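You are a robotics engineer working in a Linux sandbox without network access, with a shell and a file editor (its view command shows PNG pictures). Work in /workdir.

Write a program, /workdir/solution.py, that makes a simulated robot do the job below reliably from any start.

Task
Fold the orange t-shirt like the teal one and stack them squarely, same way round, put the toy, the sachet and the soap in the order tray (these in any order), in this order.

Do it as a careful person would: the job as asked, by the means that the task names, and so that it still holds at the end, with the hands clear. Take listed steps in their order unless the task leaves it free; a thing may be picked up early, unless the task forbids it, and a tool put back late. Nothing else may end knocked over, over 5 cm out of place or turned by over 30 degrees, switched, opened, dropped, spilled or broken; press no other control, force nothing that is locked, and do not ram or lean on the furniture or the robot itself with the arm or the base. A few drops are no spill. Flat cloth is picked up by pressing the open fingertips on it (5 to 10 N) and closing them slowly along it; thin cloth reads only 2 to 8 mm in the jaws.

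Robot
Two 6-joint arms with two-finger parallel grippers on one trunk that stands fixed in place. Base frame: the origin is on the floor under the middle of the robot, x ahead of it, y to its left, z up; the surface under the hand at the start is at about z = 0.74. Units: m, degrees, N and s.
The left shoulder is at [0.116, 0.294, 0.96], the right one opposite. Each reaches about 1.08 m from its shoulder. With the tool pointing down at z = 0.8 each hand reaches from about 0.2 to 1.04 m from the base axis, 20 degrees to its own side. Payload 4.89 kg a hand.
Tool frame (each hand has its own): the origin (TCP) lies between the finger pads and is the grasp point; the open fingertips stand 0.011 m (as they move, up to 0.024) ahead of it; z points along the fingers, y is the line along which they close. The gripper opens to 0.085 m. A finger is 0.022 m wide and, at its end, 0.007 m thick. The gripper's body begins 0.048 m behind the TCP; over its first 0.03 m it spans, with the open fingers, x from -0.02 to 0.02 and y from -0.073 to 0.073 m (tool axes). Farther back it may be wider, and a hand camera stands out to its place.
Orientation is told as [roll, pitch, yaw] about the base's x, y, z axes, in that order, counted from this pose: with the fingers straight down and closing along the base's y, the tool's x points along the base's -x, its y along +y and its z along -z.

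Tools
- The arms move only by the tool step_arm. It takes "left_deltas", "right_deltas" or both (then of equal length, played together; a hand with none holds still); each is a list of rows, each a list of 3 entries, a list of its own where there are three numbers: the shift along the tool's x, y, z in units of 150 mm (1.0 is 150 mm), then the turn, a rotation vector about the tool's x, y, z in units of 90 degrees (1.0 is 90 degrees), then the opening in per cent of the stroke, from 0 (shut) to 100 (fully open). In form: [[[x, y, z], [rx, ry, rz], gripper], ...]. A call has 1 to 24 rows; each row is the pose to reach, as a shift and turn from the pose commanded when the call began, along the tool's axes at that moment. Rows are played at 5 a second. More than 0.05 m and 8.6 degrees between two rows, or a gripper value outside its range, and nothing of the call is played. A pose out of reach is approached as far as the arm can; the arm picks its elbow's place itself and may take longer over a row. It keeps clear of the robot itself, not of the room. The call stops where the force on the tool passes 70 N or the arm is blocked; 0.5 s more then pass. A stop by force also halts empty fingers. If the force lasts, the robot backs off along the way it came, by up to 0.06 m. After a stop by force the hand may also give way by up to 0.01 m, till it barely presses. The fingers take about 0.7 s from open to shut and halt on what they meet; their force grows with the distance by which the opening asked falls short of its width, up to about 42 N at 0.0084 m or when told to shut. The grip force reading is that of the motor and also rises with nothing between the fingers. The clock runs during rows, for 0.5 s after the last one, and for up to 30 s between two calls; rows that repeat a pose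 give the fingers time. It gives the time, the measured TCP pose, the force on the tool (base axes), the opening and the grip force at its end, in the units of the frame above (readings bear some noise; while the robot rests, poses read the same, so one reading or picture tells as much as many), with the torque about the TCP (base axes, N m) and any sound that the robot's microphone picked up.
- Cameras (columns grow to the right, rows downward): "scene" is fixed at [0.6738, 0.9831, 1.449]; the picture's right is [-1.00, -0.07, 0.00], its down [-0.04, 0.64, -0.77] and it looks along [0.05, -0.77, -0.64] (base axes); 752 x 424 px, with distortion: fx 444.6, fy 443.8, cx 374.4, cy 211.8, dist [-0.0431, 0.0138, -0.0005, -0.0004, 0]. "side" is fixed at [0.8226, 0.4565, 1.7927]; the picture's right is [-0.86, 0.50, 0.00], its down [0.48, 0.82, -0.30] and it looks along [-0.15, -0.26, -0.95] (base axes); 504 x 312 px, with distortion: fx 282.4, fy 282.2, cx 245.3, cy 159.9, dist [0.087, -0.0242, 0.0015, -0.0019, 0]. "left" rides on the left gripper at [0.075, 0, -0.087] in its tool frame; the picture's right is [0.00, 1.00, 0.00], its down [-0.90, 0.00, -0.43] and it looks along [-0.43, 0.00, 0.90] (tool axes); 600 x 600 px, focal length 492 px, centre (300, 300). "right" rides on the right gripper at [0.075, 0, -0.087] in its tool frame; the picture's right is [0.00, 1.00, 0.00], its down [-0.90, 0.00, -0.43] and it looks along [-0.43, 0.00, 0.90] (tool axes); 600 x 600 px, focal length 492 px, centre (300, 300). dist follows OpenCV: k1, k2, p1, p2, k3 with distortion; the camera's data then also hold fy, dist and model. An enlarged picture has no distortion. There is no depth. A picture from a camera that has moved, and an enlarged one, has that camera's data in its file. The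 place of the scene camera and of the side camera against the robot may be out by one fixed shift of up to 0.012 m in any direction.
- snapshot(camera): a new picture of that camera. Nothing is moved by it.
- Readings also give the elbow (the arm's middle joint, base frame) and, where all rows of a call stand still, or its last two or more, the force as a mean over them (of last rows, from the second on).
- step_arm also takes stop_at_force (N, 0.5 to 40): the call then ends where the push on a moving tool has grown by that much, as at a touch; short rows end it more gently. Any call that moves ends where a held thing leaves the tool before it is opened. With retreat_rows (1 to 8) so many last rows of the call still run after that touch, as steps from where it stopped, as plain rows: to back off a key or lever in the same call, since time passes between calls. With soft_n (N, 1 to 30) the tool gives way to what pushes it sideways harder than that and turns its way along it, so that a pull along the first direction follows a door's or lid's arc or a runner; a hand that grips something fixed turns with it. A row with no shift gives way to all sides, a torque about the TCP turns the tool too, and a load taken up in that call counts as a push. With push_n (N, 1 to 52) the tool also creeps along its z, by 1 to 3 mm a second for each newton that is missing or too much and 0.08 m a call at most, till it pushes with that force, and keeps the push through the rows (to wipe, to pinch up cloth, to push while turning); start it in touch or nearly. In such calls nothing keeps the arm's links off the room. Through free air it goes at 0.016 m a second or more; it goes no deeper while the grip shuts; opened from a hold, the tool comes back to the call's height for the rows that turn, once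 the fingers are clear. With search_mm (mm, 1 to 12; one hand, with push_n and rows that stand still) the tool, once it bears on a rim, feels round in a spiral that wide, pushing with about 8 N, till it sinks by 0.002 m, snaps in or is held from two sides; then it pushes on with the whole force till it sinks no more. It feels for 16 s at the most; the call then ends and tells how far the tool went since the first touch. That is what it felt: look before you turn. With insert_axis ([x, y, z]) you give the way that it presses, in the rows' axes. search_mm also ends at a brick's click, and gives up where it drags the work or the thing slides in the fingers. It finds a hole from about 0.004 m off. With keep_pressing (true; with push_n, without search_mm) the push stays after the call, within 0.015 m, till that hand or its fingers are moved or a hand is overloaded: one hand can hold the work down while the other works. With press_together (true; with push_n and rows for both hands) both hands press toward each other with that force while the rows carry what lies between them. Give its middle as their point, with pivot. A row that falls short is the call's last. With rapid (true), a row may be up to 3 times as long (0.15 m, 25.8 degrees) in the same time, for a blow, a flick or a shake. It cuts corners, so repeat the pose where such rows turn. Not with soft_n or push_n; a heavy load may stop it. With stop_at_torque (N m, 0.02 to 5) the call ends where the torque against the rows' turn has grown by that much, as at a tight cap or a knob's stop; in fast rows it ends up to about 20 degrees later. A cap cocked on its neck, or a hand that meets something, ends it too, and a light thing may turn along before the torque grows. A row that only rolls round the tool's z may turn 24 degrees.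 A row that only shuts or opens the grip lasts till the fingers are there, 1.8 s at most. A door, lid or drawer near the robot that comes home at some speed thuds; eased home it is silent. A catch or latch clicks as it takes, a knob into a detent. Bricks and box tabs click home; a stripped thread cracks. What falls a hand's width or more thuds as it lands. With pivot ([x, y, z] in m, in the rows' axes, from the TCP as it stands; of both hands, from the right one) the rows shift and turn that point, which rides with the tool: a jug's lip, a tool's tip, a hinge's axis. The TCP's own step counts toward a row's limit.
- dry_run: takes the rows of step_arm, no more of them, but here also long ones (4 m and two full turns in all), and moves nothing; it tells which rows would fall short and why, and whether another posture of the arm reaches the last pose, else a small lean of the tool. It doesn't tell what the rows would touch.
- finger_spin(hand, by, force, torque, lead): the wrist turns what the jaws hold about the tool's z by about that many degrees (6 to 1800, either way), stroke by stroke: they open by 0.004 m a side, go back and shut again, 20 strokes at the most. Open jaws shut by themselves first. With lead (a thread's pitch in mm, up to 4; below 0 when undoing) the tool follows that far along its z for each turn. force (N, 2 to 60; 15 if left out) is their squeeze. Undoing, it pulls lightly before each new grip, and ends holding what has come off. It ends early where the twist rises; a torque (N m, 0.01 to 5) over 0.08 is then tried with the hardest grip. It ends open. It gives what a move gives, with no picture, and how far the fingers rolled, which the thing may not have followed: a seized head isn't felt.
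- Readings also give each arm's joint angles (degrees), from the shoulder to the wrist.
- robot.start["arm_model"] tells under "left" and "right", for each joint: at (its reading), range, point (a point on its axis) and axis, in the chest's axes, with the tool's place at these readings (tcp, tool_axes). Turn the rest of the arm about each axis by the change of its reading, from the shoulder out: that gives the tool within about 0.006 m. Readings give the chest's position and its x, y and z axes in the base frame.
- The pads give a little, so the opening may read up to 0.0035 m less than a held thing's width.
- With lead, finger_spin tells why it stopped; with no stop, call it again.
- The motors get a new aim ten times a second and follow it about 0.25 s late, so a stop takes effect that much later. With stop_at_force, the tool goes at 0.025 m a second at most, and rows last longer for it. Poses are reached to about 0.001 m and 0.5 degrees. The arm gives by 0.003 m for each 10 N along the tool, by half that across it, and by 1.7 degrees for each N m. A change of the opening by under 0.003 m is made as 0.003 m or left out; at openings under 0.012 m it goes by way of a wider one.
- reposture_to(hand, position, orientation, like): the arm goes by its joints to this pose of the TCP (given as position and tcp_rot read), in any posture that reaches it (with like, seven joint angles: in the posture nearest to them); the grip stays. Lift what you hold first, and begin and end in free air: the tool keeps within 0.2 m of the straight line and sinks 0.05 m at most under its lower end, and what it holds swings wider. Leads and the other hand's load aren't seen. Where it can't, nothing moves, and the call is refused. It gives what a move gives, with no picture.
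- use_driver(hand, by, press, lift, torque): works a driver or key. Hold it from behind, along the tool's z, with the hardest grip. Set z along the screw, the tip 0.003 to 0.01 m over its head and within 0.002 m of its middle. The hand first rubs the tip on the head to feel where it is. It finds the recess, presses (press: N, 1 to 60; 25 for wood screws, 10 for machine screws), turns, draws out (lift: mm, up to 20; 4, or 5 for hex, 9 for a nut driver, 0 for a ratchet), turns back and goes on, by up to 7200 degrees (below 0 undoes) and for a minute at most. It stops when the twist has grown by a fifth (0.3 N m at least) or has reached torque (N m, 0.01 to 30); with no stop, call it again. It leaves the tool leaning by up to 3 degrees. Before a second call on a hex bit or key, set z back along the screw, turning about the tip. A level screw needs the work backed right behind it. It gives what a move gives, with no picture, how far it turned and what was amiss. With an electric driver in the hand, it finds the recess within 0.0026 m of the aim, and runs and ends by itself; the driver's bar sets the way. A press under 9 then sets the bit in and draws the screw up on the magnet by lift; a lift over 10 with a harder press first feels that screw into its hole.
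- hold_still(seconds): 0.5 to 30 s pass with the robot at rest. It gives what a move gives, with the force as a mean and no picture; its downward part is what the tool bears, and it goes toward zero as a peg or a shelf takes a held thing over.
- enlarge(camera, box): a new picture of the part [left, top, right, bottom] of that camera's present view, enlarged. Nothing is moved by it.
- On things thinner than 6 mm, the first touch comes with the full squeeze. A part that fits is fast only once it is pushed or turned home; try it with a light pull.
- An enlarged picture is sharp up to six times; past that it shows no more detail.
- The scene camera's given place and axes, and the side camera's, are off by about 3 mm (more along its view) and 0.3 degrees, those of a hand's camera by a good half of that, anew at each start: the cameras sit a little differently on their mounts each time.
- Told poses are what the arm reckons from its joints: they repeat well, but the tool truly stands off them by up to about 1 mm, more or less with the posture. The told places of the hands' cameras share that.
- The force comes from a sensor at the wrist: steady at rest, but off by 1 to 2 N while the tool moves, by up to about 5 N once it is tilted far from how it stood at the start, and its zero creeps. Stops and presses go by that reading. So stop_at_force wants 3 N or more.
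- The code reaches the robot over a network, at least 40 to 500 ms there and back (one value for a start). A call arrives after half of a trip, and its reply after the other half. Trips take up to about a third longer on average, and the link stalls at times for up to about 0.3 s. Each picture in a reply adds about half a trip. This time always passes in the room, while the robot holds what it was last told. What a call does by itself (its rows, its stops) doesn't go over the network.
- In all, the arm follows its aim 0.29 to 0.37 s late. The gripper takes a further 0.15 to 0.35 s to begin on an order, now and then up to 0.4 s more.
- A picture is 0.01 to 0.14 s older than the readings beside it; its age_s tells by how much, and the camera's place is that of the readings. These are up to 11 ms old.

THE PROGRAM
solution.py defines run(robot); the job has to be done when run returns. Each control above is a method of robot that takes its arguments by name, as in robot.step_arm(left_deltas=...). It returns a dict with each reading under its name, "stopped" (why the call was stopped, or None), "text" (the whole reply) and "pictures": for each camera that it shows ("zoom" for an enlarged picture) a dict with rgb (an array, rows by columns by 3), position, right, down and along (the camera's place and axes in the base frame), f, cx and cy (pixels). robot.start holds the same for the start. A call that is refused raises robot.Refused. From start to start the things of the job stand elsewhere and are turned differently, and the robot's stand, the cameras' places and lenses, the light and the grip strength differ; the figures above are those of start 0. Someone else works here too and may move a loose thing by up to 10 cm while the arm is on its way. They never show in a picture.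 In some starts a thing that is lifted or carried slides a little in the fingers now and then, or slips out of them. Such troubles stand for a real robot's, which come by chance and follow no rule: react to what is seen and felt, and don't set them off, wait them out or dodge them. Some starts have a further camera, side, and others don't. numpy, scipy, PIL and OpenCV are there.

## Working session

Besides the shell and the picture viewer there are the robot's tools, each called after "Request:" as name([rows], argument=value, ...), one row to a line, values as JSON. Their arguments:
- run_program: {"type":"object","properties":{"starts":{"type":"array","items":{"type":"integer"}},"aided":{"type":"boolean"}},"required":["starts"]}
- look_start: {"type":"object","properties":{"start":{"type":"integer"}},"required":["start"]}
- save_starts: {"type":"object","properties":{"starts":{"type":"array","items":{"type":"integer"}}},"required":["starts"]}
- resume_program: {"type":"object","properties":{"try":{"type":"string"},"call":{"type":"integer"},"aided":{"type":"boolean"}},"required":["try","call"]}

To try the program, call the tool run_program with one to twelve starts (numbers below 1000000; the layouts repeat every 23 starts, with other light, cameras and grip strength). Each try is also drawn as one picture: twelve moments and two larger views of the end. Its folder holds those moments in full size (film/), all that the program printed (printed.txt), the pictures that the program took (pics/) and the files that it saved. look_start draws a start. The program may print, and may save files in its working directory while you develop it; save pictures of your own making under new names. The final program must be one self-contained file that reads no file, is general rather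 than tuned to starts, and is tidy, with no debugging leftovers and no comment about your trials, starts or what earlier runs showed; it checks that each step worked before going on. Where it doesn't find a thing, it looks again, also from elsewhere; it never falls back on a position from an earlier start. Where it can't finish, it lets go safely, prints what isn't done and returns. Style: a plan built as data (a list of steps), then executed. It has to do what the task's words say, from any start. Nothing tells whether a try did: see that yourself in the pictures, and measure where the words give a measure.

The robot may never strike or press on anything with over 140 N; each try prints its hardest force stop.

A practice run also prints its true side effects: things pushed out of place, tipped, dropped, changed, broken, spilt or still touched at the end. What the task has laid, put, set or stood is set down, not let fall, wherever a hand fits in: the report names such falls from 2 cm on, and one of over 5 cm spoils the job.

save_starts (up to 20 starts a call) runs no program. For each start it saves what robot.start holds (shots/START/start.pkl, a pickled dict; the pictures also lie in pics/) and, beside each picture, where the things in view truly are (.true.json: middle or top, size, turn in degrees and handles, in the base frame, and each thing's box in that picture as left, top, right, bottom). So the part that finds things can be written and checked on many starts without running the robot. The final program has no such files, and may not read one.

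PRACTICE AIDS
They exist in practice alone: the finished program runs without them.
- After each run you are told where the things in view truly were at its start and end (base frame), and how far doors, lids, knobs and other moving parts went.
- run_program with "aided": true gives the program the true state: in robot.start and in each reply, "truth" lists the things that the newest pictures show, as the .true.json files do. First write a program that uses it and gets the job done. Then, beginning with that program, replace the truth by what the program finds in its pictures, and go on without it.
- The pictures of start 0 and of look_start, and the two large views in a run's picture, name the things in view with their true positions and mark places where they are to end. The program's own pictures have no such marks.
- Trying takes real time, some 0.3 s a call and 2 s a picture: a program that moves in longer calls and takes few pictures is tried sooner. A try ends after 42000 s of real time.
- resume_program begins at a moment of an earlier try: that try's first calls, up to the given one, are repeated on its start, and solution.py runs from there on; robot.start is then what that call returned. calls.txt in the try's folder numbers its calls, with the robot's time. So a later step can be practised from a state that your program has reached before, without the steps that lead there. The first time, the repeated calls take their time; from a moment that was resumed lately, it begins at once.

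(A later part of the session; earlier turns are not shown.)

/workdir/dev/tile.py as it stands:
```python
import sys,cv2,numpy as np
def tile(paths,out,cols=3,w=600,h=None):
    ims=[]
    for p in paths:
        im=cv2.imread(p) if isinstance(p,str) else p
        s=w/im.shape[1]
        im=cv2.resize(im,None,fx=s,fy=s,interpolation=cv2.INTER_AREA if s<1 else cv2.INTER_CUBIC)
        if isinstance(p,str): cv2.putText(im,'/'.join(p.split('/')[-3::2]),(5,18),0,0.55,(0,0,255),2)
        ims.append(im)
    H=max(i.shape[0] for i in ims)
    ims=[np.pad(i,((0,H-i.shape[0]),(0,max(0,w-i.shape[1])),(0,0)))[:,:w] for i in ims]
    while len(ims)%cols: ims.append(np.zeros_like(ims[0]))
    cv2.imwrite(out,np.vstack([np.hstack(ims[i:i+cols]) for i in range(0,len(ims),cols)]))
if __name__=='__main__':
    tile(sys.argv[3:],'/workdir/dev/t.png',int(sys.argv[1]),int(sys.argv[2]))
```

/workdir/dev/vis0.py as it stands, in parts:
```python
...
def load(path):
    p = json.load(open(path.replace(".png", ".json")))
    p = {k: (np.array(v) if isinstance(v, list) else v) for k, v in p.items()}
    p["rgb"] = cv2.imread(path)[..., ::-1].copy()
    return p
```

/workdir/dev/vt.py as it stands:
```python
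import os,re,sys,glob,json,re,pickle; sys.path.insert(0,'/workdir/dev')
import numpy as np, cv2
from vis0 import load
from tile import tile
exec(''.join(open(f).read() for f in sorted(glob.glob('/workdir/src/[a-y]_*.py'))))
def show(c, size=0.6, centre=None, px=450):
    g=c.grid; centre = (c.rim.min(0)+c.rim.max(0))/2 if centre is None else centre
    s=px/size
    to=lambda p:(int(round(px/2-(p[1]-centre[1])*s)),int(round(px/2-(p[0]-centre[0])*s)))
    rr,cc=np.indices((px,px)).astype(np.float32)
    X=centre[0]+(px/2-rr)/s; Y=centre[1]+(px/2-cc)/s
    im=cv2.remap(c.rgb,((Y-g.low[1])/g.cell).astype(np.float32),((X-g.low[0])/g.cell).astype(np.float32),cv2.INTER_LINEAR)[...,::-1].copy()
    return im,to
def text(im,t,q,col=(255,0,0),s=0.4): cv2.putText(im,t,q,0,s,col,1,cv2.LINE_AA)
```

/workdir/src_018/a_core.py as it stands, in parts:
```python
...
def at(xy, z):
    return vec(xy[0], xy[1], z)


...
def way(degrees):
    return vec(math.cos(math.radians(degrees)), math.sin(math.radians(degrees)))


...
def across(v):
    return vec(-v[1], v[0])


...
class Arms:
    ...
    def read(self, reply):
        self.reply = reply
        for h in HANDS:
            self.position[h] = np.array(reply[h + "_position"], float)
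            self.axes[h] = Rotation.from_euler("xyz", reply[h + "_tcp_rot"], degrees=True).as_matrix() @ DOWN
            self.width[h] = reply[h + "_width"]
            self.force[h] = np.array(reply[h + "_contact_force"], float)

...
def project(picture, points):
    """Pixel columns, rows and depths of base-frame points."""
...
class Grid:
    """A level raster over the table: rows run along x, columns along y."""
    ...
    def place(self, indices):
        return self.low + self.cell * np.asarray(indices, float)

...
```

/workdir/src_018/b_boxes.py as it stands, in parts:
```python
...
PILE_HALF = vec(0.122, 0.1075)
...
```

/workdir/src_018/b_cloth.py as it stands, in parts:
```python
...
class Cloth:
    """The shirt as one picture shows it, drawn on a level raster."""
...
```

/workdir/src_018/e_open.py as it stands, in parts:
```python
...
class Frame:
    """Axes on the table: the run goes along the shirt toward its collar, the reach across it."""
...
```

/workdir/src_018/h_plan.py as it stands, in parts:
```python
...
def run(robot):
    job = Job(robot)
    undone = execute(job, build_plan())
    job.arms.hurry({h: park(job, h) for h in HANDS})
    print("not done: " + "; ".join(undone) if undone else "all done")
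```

Request:
run_program(starts=[12,13,14,15,16,17,18,19,20,21,22], aided=false)

```text
start 12: the program ran to its end; ended at 256 s after 141 calls; force stops 0; side effects: none; picture: runs/018_start12/film.png
truly, at the start (base frame, m): orange t-shirt middle [0.598, 0.016, 0.765], its own corners (two of the hem, then the upper outer ends) [[0.512, 0.009, 0.742], [0.598, -0.017, 0.754], [0.568, 0.114, 0.741], [0.588, -0.058, 0.741]], the middle of its top edge [0.657, 0.108, 0.743], 19% lying open; toy middle [0.779, 0.32, 0.753], turned 9.0 degrees; order tray top [0.944, 0.426, 0.744], turned -116.0 degrees; sachet middle [0.792, 0.488, 0.749], turned -10.0 degrees; soap middle [0.767, 0.4, 0.751], turned -2.0 degrees; folded teal t-shirt middle [0.58, 0.361, 0.771], turned -88.0 degrees; folded grey t-shirt middle [0.585, 0.367, 0.75], turned -91.0 degrees; green shorts middle [0.669, 0.77, 0.774], its own corners (two of the hem, then the upper outer ends) [[0.621, 0.781, 0.741], [0.627, 0.662, 0.741], [0.736, 0.65, 0.744], [0.761, 0.799, 0.743]], the middle of its top edge [0.69, 0.694, 0.741], 18% lying open
truly, at the end (base frame, m): orange t-shirt middle [0.57, 0.363, 0.793], its own corners (two of the hem, then the upper outer ends) [[0.679, 0.488, 0.752], [0.669, 0.294, 0.793], [0.61, 0.391, 0.794], [0.627, 0.322, 0.806]], the middle of its top edge [0.692, 0.361, 0.783], 29% lying open; toy middle [0.902, 0.401, 0.757], turned -26.0 degrees; order tray top [0.944, 0.426, 0.744], turned -116.0 degrees; sachet middle [0.928, 0.472, 0.753], turned -26.0 degrees; soap middle [0.974, 0.408, 0.755], turned -26.0 degrees; folded teal t-shirt middle [0.579, 0.361, 0.771], turned -88.0 degrees; folded grey t-shirt middle [0.585,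 0.367, 0.75], turned -91.0 degrees
all done

start 13: the program ran to its end; ended at 227 s after 139 calls; force stops 0; side effects: none; picture: runs/018_start13/film.png
truly, at the start (base frame, m): orange t-shirt middle [0.781, -0.042, 0.765], its own corners (two of the hem, then the upper outer ends) [[0.703, -0.079, 0.742], [0.793, -0.073, 0.754], [0.719, 0.039, 0.741], [0.797, -0.115, 0.741]], the middle of its top edge [0.804, 0.065, 0.743], 19% lying open; toy middle [0.875, 0.192, 0.753], turned 18.0 degrees; order tray top [1.091, 0.289, 0.744], turned -120.0 degrees; sachet middle [0.876, 0.355, 0.749], turned 3.0 degrees; soap middle [0.881, 0.283, 0.751], turned -6.0 degrees; folded teal t-shirt middle [0.675, 0.295, 0.771], turned -98.0 degrees; folded grey t-shirt middle [0.681, 0.301, 0.75], turned -101.0 degrees; green shorts middle [0.769, 0.67, 0.774], its own corners (two of the hem, then the upper outer ends) [[0.721, 0.681, 0.741], [0.727, 0.562, 0.741], [0.836, 0.55, 0.744], [0.861, 0.699, 0.743]], the middle of its top edge [0.79, 0.594, 0.741], 18% lying open
truly, at the end (base frame, m): orange t-shirt middle [0.667, 0.299, 0.793], its own corners (two of the hem, then the upper outer ends) [[0.799, 0.347, 0.784], [0.767, 0.219, 0.793], [0.721, 0.332, 0.79], [0.693, 0.239, 0.8]], the middle of its top edge [0.786, 0.287, 0.787], 28% lying open; toy middle [1.046, 0.266, 0.757], turned -28.0 degrees; order tray top [1.09, 0.288, 0.744], turned -119.0 degrees; sachet middle [1.076, 0.335, 0.753], turned -29.0 degrees; soap middle [1.116, 0.27, 0.755], turned -29.0 degrees; folded teal t-shirt middle [0.675, 0.295, 0.771], turned -98.0 degrees; folded grey t-shirt middle [0.681, 0.301, 0.75], turned -101.0 degrees
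all done

start 14: the program ran to its end; ended at 310 s after 159 calls; force stops 0; side effects: none; picture: runs/018_start14/film.png
truly, at the start (base frame, m): orange t-shirt middle [0.572, -0.066, 0.765], its own corners (two of the hem, then the upper outer ends) [[0.486, -0.063, 0.742], [0.568, -0.099, 0.754], [0.554, 0.034, 0.741], [0.553, -0.138, 0.741]], the middle of its top edge [0.642, 0.018, 0.743], 19% lying open; toy middle [0.629, 0.232, 0.753], turned -8.0 degrees; order tray top [0.838, 0.202, 0.744], turned -103.0 degrees; sachet middle [0.651, 0.395, 0.749], turned -4.0 degrees; soap middle [0.625, 0.29, 0.751], turned -3.0 degrees; folded teal t-shirt middle [0.444, 0.237, 0.771], turned -87.0 degrees; folded grey t-shirt middle [0.449, 0.244, 0.75], turned -90.0 degrees; green shorts middle [0.519, 0.67, 0.774], its own corners (two of the hem, then the upper outer ends) [[0.471, 0.681, 0.741], [0.477, 0.562, 0.741], [0.586, 0.55, 0.744], [0.611, 0.699, 0.743]], the middle of its top edge [0.54, 0.594, 0.741], 18% lying open
truly, at the end (base frame, m): orange t-shirt middle [0.434, 0.234, 0.793], its own corners (two of the hem, then the upper outer ends) [[0.557, 0.302, 0.805], [0.56, 0.152, 0.79], [0.466, 0.262, 0.794], [0.465, 0.189, 0.791]], the middle of its top edge [0.556, 0.239, 0.786], 29% lying open; toy middle [0.802, 0.173, 0.757], turned -14.0 degrees; order tray top [0.838, 0.204, 0.744], turned -104.0 degrees; sachet middle [0.813, 0.247, 0.753], turned -14.0 degrees; soap middle [0.871, 0.195, 0.755], turned -13.0 degrees; folded teal t-shirt middle [0.443, 0.237, 0.771], turned -87.0 degrees; folded grey t-shirt middle [0.449, 0.244, 0.75], turned -90.0 degrees
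all done

start 15: the program ran to its end; ended at 239 s after 141 calls; force stops 0; side effects: none; picture: runs/018_start15/film.png
truly, at the start (base frame, m): orange t-shirt middle [0.571, -0.07, 0.765], its own corners (two of the hem, then the upper outer ends) [[0.486, -0.057, 0.742], [0.564, -0.102, 0.754], [0.566, 0.032, 0.741], [0.544, -0.14, 0.741]], the middle of its top edge [0.651, 0.005, 0.743], 19% lying open; toy middle [0.615, 0.201, 0.753], turned -1.0 degrees; order tray top [0.8, 0.253, 0.744], turned -89.0 degrees; sachet middle [0.623, 0.382, 0.749], turned -7.0 degrees; soap middle [0.622, 0.296, 0.751], turned -17.0 degrees; folded teal t-shirt middle [0.422, 0.229, 0.771], turned -97.0 degrees; folded grey t-shirt middle [0.428, 0.234, 0.75], turned -99.0 degrees; green shorts middle [0.519, 0.67, 0.774], its own corners (two of the hem, then the upper outer ends) [[0.471, 0.681, 0.741], [0.476, 0.562, 0.741], [0.586, 0.55, 0.744], [0.611, 0.699, 0.743]], the middle of its top edge [0.54, 0.594, 0.741], 18% lying open; order tray middle [0.8, 0.253, 0.757], turned -89.0 degrees
truly, at the end (base frame, m): orange t-shirt middle [0.413, 0.238, 0.791], its own corners (two of the hem, then the upper outer ends) [[0.549, 0.315, 0.779], [0.517, 0.103, 0.792], [0.453, 0.273, 0.786], [0.429, 0.19, 0.792]], the middle of its top edge [0.535, 0.233, 0.785], 31% lying open; toy middle [0.772, 0.214, 0.757], turned 0.0 degrees; order tray top [0.799, 0.254, 0.744], turned -90.0 degrees; sachet middle [0.765, 0.29, 0.753], turned 0.0 degrees; soap middle [0.835, 0.253, 0.755], turned 0.0 degrees; folded teal t-shirt middle [0.421, 0.229, 0.771], turned -97.0 degrees; folded grey t-shirt middle [0.428, 0.234, 0.75], turned -99.0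 degrees; order tray middle [0.799, 0.254, 0.757], turned -90.0 degrees
all done

start 16: the program ran to its end; ended at 344 s after 197 calls; force stops 0; side effects: none; picture: runs/018_start16/film.png
truly, at the start (base frame, m): orange t-shirt middle [0.447, -0.042, 0.765], its own corners (two of the hem, then the upper outer ends) [[0.363, -0.057, 0.742], [0.451, -0.074, 0.754], [0.408, 0.053, 0.741], [0.445, -0.116, 0.741]], the middle of its top edge [0.498, 0.056, 0.743], 19% lying open; toy middle [0.575, 0.27, 0.753], turned 2.0 degrees; order tray top [0.711, 0.348, 0.744], turned -94.0 degrees; sachet middle [0.575, 0.44, 0.749], turned -7.0 degrees; soap middle [0.571, 0.326, 0.751], turned 9.0 degrees; green shorts middle [0.469, 0.72, 0.774], its own corners (two of the hem, then the upper outer ends) [[0.421, 0.731, 0.741], [0.427, 0.612, 0.741], [0.536, 0.6, 0.744], [0.561, 0.749, 0.743]], the middle of its top edge [0.49, 0.644, 0.741], 18% lying open; order tray middle [0.711, 0.348, 0.757], turned -94.0 degrees; folded teal t-shirt middle [0.379, 0.329, 0.771], turned -94.0 degrees
truly, at the end (base frame, m): orange t-shirt middle [0.368, 0.326, 0.795], its own corners (two of the hem, then the upper outer ends) [[0.494, 0.371, 0.788], [0.468, 0.249, 0.783], [0.392, 0.397, 0.792], [0.396, 0.27, 0.807]], the middle of its top edge [0.489, 0.306, 0.787], 26% lying open; toy middle [0.681, 0.305, 0.757], turned -4.0 degrees; order tray top [0.711, 0.346, 0.744], turned -94.0 degrees; sachet middle [0.679, 0.383, 0.753], turned -4.0 degrees; soap middle [0.744, 0.341, 0.755], turned -3.0 degrees; folded teal t-shirt middle [0.379, 0.329, 0.771], turned -94.0 degrees; folded grey t-shirt middle [0.385, 0.334, 0.75], turned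 -97.0 degrees; order tray middle [0.711, 0.346, 0.757], turned -94.0 degrees
put the soap in the tray: the fingers met something beside the soap
all done

start 17: the program ran to its end; ended at 236 s after 141 calls; force stops 0; side effects: none; picture: runs/018_start17/film.png
truly, at the start (base frame, m): orange t-shirt middle [0.668, -0.079, 0.765], its own corners (two of the hem, then the upper outer ends) [[0.583, -0.072, 0.742], [0.664, -0.111, 0.754], [0.655, 0.022, 0.741], [0.647, -0.15, 0.741]], the middle of its top edge [0.742, 0.003, 0.743], 19% lying open; toy middle [0.827, 0.184, 0.753], turned -13.0 degrees; order tray top [1.028, 0.218, 0.744], turned -54.0 degrees; sachet middle [0.827, 0.39, 0.749], turned 4.0 degrees; soap middle [0.829, 0.283, 0.751], turned -12.0 degrees; folded teal t-shirt middle [0.636, 0.253, 0.771], turned -85.0 degrees; folded grey t-shirt middle [0.641, 0.259, 0.75], turned -87.0 degrees; green shorts middle [0.719, 0.67, 0.774], its own corners (two of the hem, then the upper outer ends) [[0.671, 0.681, 0.741], [0.677, 0.562, 0.741], [0.786, 0.55, 0.744], [0.811, 0.699, 0.743]], the middle of its top edge [0.74, 0.594, 0.741], 18% lying open
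truly, at the end (base frame, m): orange t-shirt middle [0.634, 0.253, 0.793], its own corners (two of the hem, then the upper outer ends) [[0.737, 0.356, 0.782], [0.761, 0.165, 0.79], [0.698, 0.269, 0.786], [0.665, 0.199, 0.794]], the middle of its top edge [0.75, 0.279, 0.783], 29% lying open; toy middle [0.981, 0.22, 0.757], turned -55.0 degrees; order tray top [1.029, 0.219, 0.744], turned -55.0 degrees; sachet middle [1.037, 0.271, 0.753], turned -54.0 degrees; soap middle [1.046, 0.193, 0.755], turned -55.0 degrees; folded teal t-shirt middle [0.636, 0.252, 0.771], turned -85.0 degrees; folded grey t-shirt middle [0.641, 0.259, 0.75], turned -87.0 degrees
all done

start 18: the program ran to its end; ended at 267 s after 138 calls; force stops 0; side effects: none; picture: runs/018_start18/film.png
truly, at the start (base frame, m): orange t-shirt middle [0.683, -0.065, 0.765], its own corners (two of the hem, then the upper outer ends) [[0.598, -0.055, 0.742], [0.677, -0.098, 0.754], [0.674, 0.036, 0.741], [0.658, -0.136, 0.741]], the middle of its top edge [0.76, 0.013, 0.743], 19% lying open; toy middle [0.831, 0.186, 0.753], turned 8.0 degrees; order tray top [0.984, 0.322, 0.744], turned -90.0 degrees; sachet middle [0.847, 0.361, 0.749], turned 32.0 degrees; soap middle [0.856, 0.28, 0.751], turned -10.0 degrees; folded teal t-shirt middle [0.643, 0.311, 0.771], turned -89.0 degrees; folded grey t-shirt middle [0.649, 0.317, 0.75], turned -91.0 degrees; green shorts middle [0.719, 0.67, 0.774], its own corners (two of the hem, then the upper outer ends) [[0.671, 0.681, 0.741], [0.677, 0.562, 0.741], [0.786, 0.55, 0.744], [0.811, 0.699, 0.743]], the middle of its top edge [0.74, 0.594, 0.741], 18% lying open
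truly, at the end (base frame, m): orange t-shirt middle [0.633, 0.307, 0.794], its own corners (two of the hem, then the upper outer ends) [[0.75, 0.366, 0.783], [0.753, 0.239, 0.784], [0.671, 0.328, 0.786], [0.669, 0.246, 0.806]], the middle of its top edge [0.754, 0.305, 0.784], 27% lying open; toy middle [0.956, 0.284, 0.757], turned 0.0 degrees; order tray top [0.984, 0.323, 0.744], turned -90.0 degrees; sachet middle [0.95, 0.359, 0.753], turned 0.0 degrees; soap middle [1.017, 0.321, 0.755], turned 0.0 degrees; folded teal t-shirt middle [0.643, 0.311, 0.771], turned -89.0 degrees; folded grey t-shirt middle [0.649, 0.317, 0.75], turned -91.0 degrees
all done

start 19: the program ran to its end; ended at 240 s after 138 calls; force stops 0; side effects: none; picture: runs/018_start19/film.png
truly, at the start (base frame, m): orange t-shirt middle [0.861, 0.008, 0.765], its own corners (two of the hem, then the upper outer ends) [[0.778, -0.015, 0.742], [0.867, -0.025, 0.754], [0.814, 0.099, 0.741], [0.864, -0.067, 0.741]], the middle of its top edge [0.903, 0.109, 0.743], 19% lying open; toy middle [0.924, 0.245, 0.753], turned 18.0 degrees; order tray top [1.08, 0.309, 0.744], turned -113.0 degrees; sachet middle [0.936, 0.451, 0.749], turned -8.0 degrees; soap middle [0.921, 0.34, 0.751], turned -23.0 degrees; folded teal t-shirt middle [0.72, 0.327, 0.771], turned -91.0 degrees; folded grey t-shirt middle [0.725, 0.333, 0.75], turned -94.0 degrees
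truly, at the end (base frame, m): orange t-shirt middle [0.706, 0.319, 0.795], its own corners (two of the hem, then the upper outer ends) [[0.84, 0.405, 0.789], [0.798, 0.231, 0.786], [0.743, 0.362, 0.796], [0.738, 0.266, 0.805]], the middle of its top edge [0.826, 0.314, 0.784], 27% lying open; toy middle [1.036, 0.279, 0.757], turned -24.0 degrees; order tray top [1.078, 0.307, 0.744], turned -113.0 degrees; sachet middle [1.061, 0.352, 0.753], turned -23.0 degrees; soap middle [1.108, 0.291, 0.755], turned -23.0 degrees; folded teal t-shirt middle [0.719, 0.327, 0.771], turned -91.0 degrees; folded grey t-shirt middle [0.725, 0.333, 0.75], turned -94.0 degrees
all done

start 20: the program ran to its end; ended at 265 s after 137 calls; force stops 0; side effects: none; picture: runs/018_start20/film.png
truly, at the start (base frame, m): orange t-shirt middle [0.728, -0.121, 0.765], its own corners (two of the hem, then the upper outer ends) [[0.642, -0.122, 0.742], [0.726, -0.153, 0.754], [0.705, -0.021, 0.741], [0.712, -0.194, 0.741]], the middle of its top edge [0.793, -0.033, 0.743], 19% lying open; toy middle [0.825, 0.273, 0.753], turned 2.0 degrees; order tray top [0.952, 0.326, 0.744], turned -91.0 degrees; sachet middle [0.825, 0.428, 0.749], turned 6.0 degrees; soap middle [0.826, 0.329, 0.751], turned -7.0 degrees; folded teal t-shirt middle [0.628, 0.326, 0.771], turned -78.0 degrees; folded grey t-shirt middle [0.632, 0.333, 0.75], turned -80.0 degrees; green shorts middle [0.719, 0.72, 0.774], its own corners (two of the hem, then the upper outer ends) [[0.671, 0.731, 0.741], [0.677, 0.612, 0.741], [0.786, 0.6, 0.744], [0.811, 0.749, 0.743]], the middle of its top edge [0.74, 0.644, 0.741], 18% lying open; order tray middle [0.952, 0.326, 0.757],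 turned -91.0 degrees
truly, at the end (base frame, m): orange t-shirt middle [0.611, 0.318, 0.792], its own corners (two of the hem, then the upper outer ends) [[0.721, 0.451, 0.779], [0.752, 0.276, 0.792], [0.629, 0.375, 0.792], [0.66, 0.277, 0.795]], the middle of its top edge [0.722, 0.335, 0.788], 29% lying open; toy middle [0.924, 0.284, 0.757], turned -1.0 degrees; order tray top [0.951, 0.325, 0.744], turned -90.0 degrees; sachet middle [0.916, 0.361, 0.753], turned -1.0 degrees; soap middle [0.986, 0.323, 0.755], turned -1.0 degrees; folded teal t-shirt middle [0.627, 0.326, 0.771], turned -78.0 degrees; folded grey t-shirt middle [0.632, 0.333, 0.75], turned -80.0 degrees
all done

start 21: the program ran to its end; ended at 290 s after 141 calls; force stops 0; side effects: none; picture: runs/018_start21/film.png
truly, at the start (base frame, m): orange t-shirt middle [0.586, -0.098, 0.765], its own corners (two of the hem, then the upper outer ends) [[0.507, -0.133, 0.742], [0.597, -0.129, 0.754], [0.525, -0.016, 0.741], [0.601, -0.171, 0.741]], the middle of its top edge [0.611, 0.009, 0.743], 19% lying open; toy middle [0.74, 0.185, 0.753], turned -17.0 degrees; order tray top [0.908, 0.224, 0.744], turned -86.0 degrees; sachet middle [0.744, 0.362, 0.749], turned -13.0 degrees; soap middle [0.71, 0.295, 0.751], turned 0.0 degrees; folded teal t-shirt middle [0.512, 0.257, 0.771], turned -92.0 degrees; folded grey t-shirt middle [0.517, 0.263, 0.75], turned -95.0 degrees; green shorts middle [0.619, 0.67, 0.774], its own corners (two of the hem, then the upper outer ends) [[0.571, 0.681, 0.741], [0.577, 0.562, 0.741], [0.686, 0.55, 0.744], [0.711, 0.699, 0.743]], the middle of its top edge [0.64, 0.594, 0.741], 18% lying open; order tray middle [0.908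, 0.224, 0.757], turned -86.0 degrees
truly, at the end (base frame, m): orange t-shirt middle [0.509, 0.253, 0.794], its own corners (two of the hem, then the upper outer ends) [[0.645, 0.335, 0.787], [0.62, 0.156, 0.789], [0.537, 0.294, 0.788], [0.548, 0.202, 0.798]], the middle of its top edge [0.628, 0.258, 0.784], 28% lying open; toy middle [0.884, 0.178, 0.757], turned 4.0 degrees; order tray top [0.908, 0.222, 0.744], turned -86.0 degrees; sachet middle [0.871, 0.254, 0.753], turned 4.0 degrees; soap middle [0.944, 0.222, 0.755], turned 4.0 degrees; folded teal t-shirt middle [0.511, 0.257, 0.771], turned -92.0 degrees; folded grey t-shirt middle [0.517, 0.263, 0.75], turned -95.0 degrees
all done

start 22: the program ran to its end; ended at 240 s after 140 calls; force stops 0; side effects: none; picture: runs/018_start22/film.png
truly, at the start (base frame, m): orange t-shirt middle [0.677, -0.059, 0.765], its own corners (two of the hem, then the upper outer ends) [[0.593, -0.078, 0.742], [0.682, -0.091, 0.754], [0.634, 0.034, 0.741], [0.677, -0.134, 0.741]], the middle of its top edge [0.722, 0.041, 0.743], 19% lying open; toy middle [0.84, 0.196, 0.753], turned -18.0 degrees; order tray top [1.044, 0.29, 0.744], turned -74.0 degrees; sachet middle [0.858, 0.376, 0.749], turned -30.0 degrees; soap middle [0.854, 0.295, 0.751], turned -11.0 degrees; folded teal t-shirt middle [0.637, 0.294, 0.771], turned -87.0 degrees; folded grey t-shirt middle [0.643, 0.3, 0.75], turned -90.0 degrees; green shorts middle [0.719, 0.67, 0.774], its own corners (two of the hem, then the upper outer ends) [[0.671, 0.681, 0.741], [0.677, 0.562, 0.741], [0.786, 0.55, 0.744], [0.811, 0.699, 0.743]], the middle of its top edge [0.74, 0.594, 0.741], 18% lying open
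truly, at the end (base frame, m): orange t-shirt middle [0.633, 0.29, 0.794], its own corners (two of the hem, then the upper outer ends) [[0.733, 0.345, 0.789], [0.756, 0.216, 0.789], [0.664, 0.336, 0.795], [0.686, 0.244, 0.799]], the middle of its top edge [0.759, 0.295, 0.78], 28% lying open; toy middle [1.029, 0.24, 0.757], turned 15.0 degrees; order tray top [1.044, 0.288, 0.744], turned -73.0 degrees; sachet middle [1.001, 0.311, 0.753], turned 17.0 degrees; soap middle [1.076, 0.296, 0.755], turned 17.0 degrees; folded teal t-shirt middle [0.637, 0.294, 0.771], turned -87.0 degrees; folded grey t-shirt middle [0.643, 0.3, 0.75], turned -90.0 degrees
all done
```

```bash
cd /workdir; ls runs/018_start12 runs/018_start12/film; ls runs/018_start12/pics | wc -l; tail -5 runs/018_start12/calls.txt | cut -c1-200; grep -n "hold_still" runs/018_start12/calls.txt | cut -c1-200; cat dev/vis0.py | head -20; ls runs/018_start12/pics | grep png | tr '\n' ' '
```

```text
runs/018_start12:
calls.txt
film
film.png
pics
printed.txt
solution.py

runs/018_start12/film:
00_0s.png
01_22s.png
02_40s.png
03_62s.png
04_85s.png
05_107s.png
06_122s.png
07_145s.png
08_174s.png
09_204s.png
10_227s.png
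11_256s.png
88
137 252.1 s step_arm
138 252.3 s snapshot
139 253.7 s step_arm
140 253.9 s snapshot
141 256.4 s step_arm
62:62 146.8 s hold_still
import numpy as np, cv2, json, pickle
def project(pic, P):
    d = np.asarray(P, float) - pic["position"]
    z = d @ pic["along"]
    zz = np.maximum(z, 1e-3)
    x, y = d @ pic["right"] / zz, d @ pic["down"] / zz
    if "dist" in pic:
        k1, k2, p1, p2, k3 = pic["dist"]
        r2 = np.minimum(x * x + y * y, 2.0)
        s = 1 + r2 * (k1 + r2 * (k2 + r2 * k3))
        x, y = x * s + 2 * p1 * x * y + p2 * (r2 + 2 * x * x), y * s + p1 * (r2 + 2 * y * y) + 2 * p2 * x * y
    return pic["cx"] + pic["f"] * x, pic["cy"] + pic.get("fy", pic["f"]) * y, z
def ortho(pic, z=0.742, x0=0.1, x1=1.4, y0=-0.9, y1=0.8, res=0.002):
    X, Y = np.meshgrid(np.arange(x1, x0, -res), np.arange(y1, y0, -res), indexing="ij")
    u, v, d = project(pic, np.stack([X, Y, np.full_like(X, z)], -1))
    u[d < 0.02] = -10
    return cv2.remap(pic["rgb"], (u - .5).astype(np.float32), (v - .5).astype(np.float32), cv2.INTER_LINEAR)
def grid(im, x1=1.4, y1=0.8, res=0.002):
    im = im.copy()
    for x in np.arange(0, 1.5, .1):
000_left.png 000_right.png 000_scene.png 000_side.png 003_left.png 005_left.png 008_right.png 011_right.png 013_left.png 014_right.png 027_right.png 030_left.png 031_right.png 042_right.png 045_left.png 046_right.png 057_right.png 059_left.png 060_right.png 070_right.png 072_left.png 074_left.png 075_right.png 088_left.png 091_left.png 094_left.png 096_left.png 098_left.png 100_left.png 112_left.png 115_left.png 117_left.png 120_left.png 132_left.png 136_left.png 138_left.png 140_left.png 153_left.png 156_left.png 158_left.png 161_left.png 163_left.png 166_left.png 169_left.png 
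```

View /workdir/runs/018_start12/film.png

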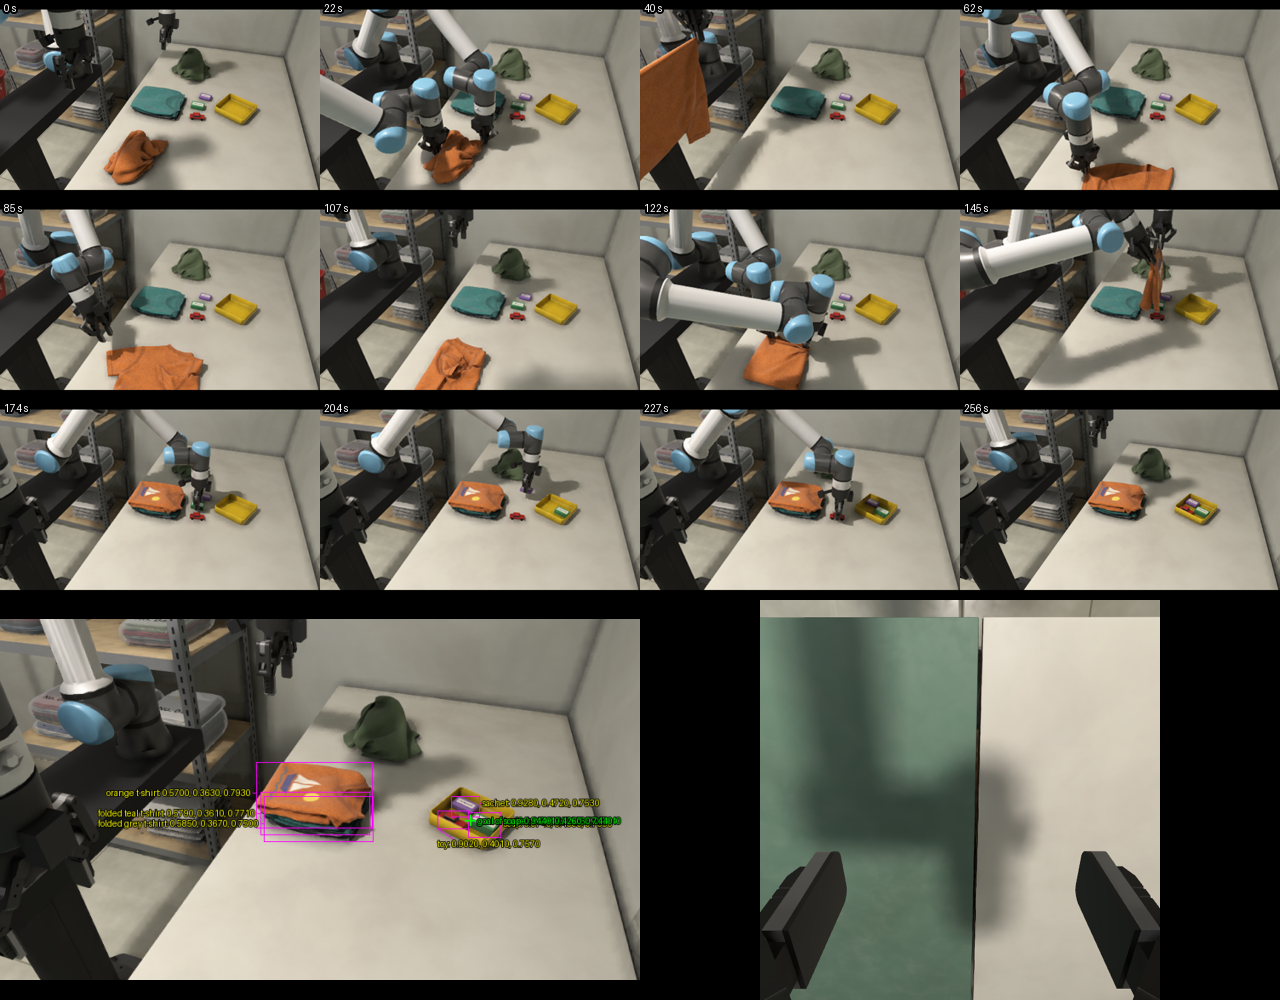

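```bash
cd /workdir; cat > dev/ends018.txt <<'E'
12 0.579 0.361 -88 0.679 0.488 0.752 0.669 0.294 0.793 0.692 0.361
13 0.675 0.295 -98 0.799 0.347 0.784 0.767 0.219 0.793 0.786 0.287
14 0.443 0.237 -87 0.557 0.302 0.805 0.56 0.152 0.79 0.556 0.239
15 0.421 0.229 -97 0.549 0.315 0.779 0.517 0.103 0.792 0.535 0.233
16 0.379 0.329 -94 0.494 0.371 0.788 0.468 0.249 0.783 0.489 0.306
17 0.636 0.252 -85 0.737 0.356 0.782 0.761 0.165 0.79 0.75 0.279
18 0.643 0.311 -89 0.75 0.366 0.783 0.753 0.239 0.784 0.754 0.305
19 0.719 0.327 -91 0.84 0.405 0.789 0.798 0.231 0.786 0.826 0.314
20 0.627 0.326 -78 0.721 0.451 0.779 0.752 0.276 0.792 0.722 0.335
21 0.511 0.257 -92 0.645 0.335 0.787 0.62 0.156 0.789 0.628 0.258
22 0.637 0.294 -87 0.733 0.345 0.789 0.756 0.216 0.789 0.759 0.295
E
cat > dev/fin.py <<'E'
# fin.py RUN px cols [starts]: measure the last stack of unlogged runs against the true pile
exec(open('/workdir/dev/vt.py').read())
run_=sys.argv[1]; px=int(sys.argv[2]); cols=int(sys.argv[3]); ims=[]
G=Grid((0.1,-0.7),(1.2,0.8),0.001)
for l in open(f'/workdir/dev/ends{run_}.txt'):
    v=np.array(l.split(),float); s=int(v[0])
    if sys.argv[4:] and str(s) not in sys.argv[4:]: continue
    d=f'/workdir/runs/{run_}_start{s}'; a=way(v[3]+90); pile=Frame(v[1:3],a,across(a)); best=None
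    for f in sorted(glob.glob(d+'/pics/*_left.png'))[1:]:
        p=load(f); u,w,_=project(p,at(pile.origin,0.74))
        if abs(u-300)<30 and abs(w-300)<30 and abs(np.linalg.norm(p['position']-at(pile.origin,0.74))-0.5)<0.02: best=f
    c=Cloth(load(best),G,0.794); run,reach=pile.read(c.rim); n=pile.read(v[10:12])
    print(s,best[-12:],'edges mm near %4.0f far %4.0f right %4.0f left %4.0f'%tuple(1000*(np.array([-run.min(),run.max(),-reach.min(),reach.max()])-PILE_HALF[[0,0,1,1]])),
      '| size %+3.0f %+3.0f'%(1000*(np.ptp(run)-.244),1000*(np.ptp(reach)-.215)),'| neck %3.0f own %3.0f'%(1000*n[1],1000*(n[1]-(reach.min()+reach.max())/2)),
      '| hem',np.round(1000*np.array(pile.read(v[4:6]))),v[6],np.round(1000*np.array(pile.read(v[7:9]))),v[9])
    im,to=show(c,0.34,centre=pile.origin,px=px); im=np.clip(im*(215/np.percentile(im[...,2],85)),0,255).astype(np.uint8); text(im,f'{s}',(4,16),(0,0,255),0.6)
    P=[pile.place(i*0.122,j*0.1075) for i,j in((1,1),(1,-1),(-1,-1),(-1,1))]
    cv2.polylines(im,[np.array([to(p) for p in P])],True,(200,120,0),1,cv2.LINE_AA)
    for q in (v[4:6],v[7:9],v[10:12]): cv2.circle(im,to(q),3,(255,255,255),1)
    ims.append(im)
tile(ims,'/workdir/dev/t.png',cols,px)
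E
python3 dev/fin.py 018 460 4
```

```text
12 088_left.png edges mm near    3 far    3 right    1 left   14 | size  +5 +15 | neck  -4 own -11 | hem [104. 123.] 0.752 [ 88. -70.] 0.793
13 090_left.png edges mm near    1 far    2 right    5 left    3 | size  +3  +8 | neck   8 own   8 | hem [116.  69.] 0.784 [102. -62.] 0.793
14 113_left.png edges mm near    2 far    1 right   11 left    1 | size  +3 +12 | neck  -4 own   1 | hem [117.  59.] 0.805 [112. -91.] 0.79
15 090_left.png edges mm near    1 far    2 right    7 left   18 | size  +3 +24 | neck  18 own  12 | hem [117. 101.] 0.779 [ 111. -113.] 0.792
16 136_left.png edges mm near    3 far    3 right    9 left   -7 | size  +7  +2 | neck -15 own  -7 | hem [112.  50.] 0.788 [ 94. -74.] 0.783
17 090_left.png edges mm near   -5 far   12 right    7 left    7 | size  +7 +14 | neck  17 own  17 | hem [110.  95.] 0.782 [117. -98.] 0.79
18 088_left.png edges mm near    4 far   -3 right   -1 left   -3 | size  +1  -4 | neck  -8 own  -7 | hem [108.  53.] 0.783 [109. -74.] 0.784
19 090_left.png edges mm near    7 far    1 right   15 left   -6 | size  +8  +9 | neck -11 own  -1 | hem [120.  80.] 0.789 [ 81. -95.] 0.786
20 087_left.png edges mm near    6 far    1 right    7 left    9 | size  +6 +17 | neck -11 own -12 | hem [118. 103.] 0.779 [112. -75.] 0.792
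21 094_left.png edges mm near   -8 far   14 right   13 left   -2 | size  +5 +11 | neck   5 own  13 | hem [131.  83.] 0.787 [112. -97.] 0.789
22 089_left.png edges mm near   -4 far   15 right    4 left   -4 | size +10  +0 | neck  -5 own  -1 | hem [99. 46.] 0.789 [115. -84.] 0.789
```

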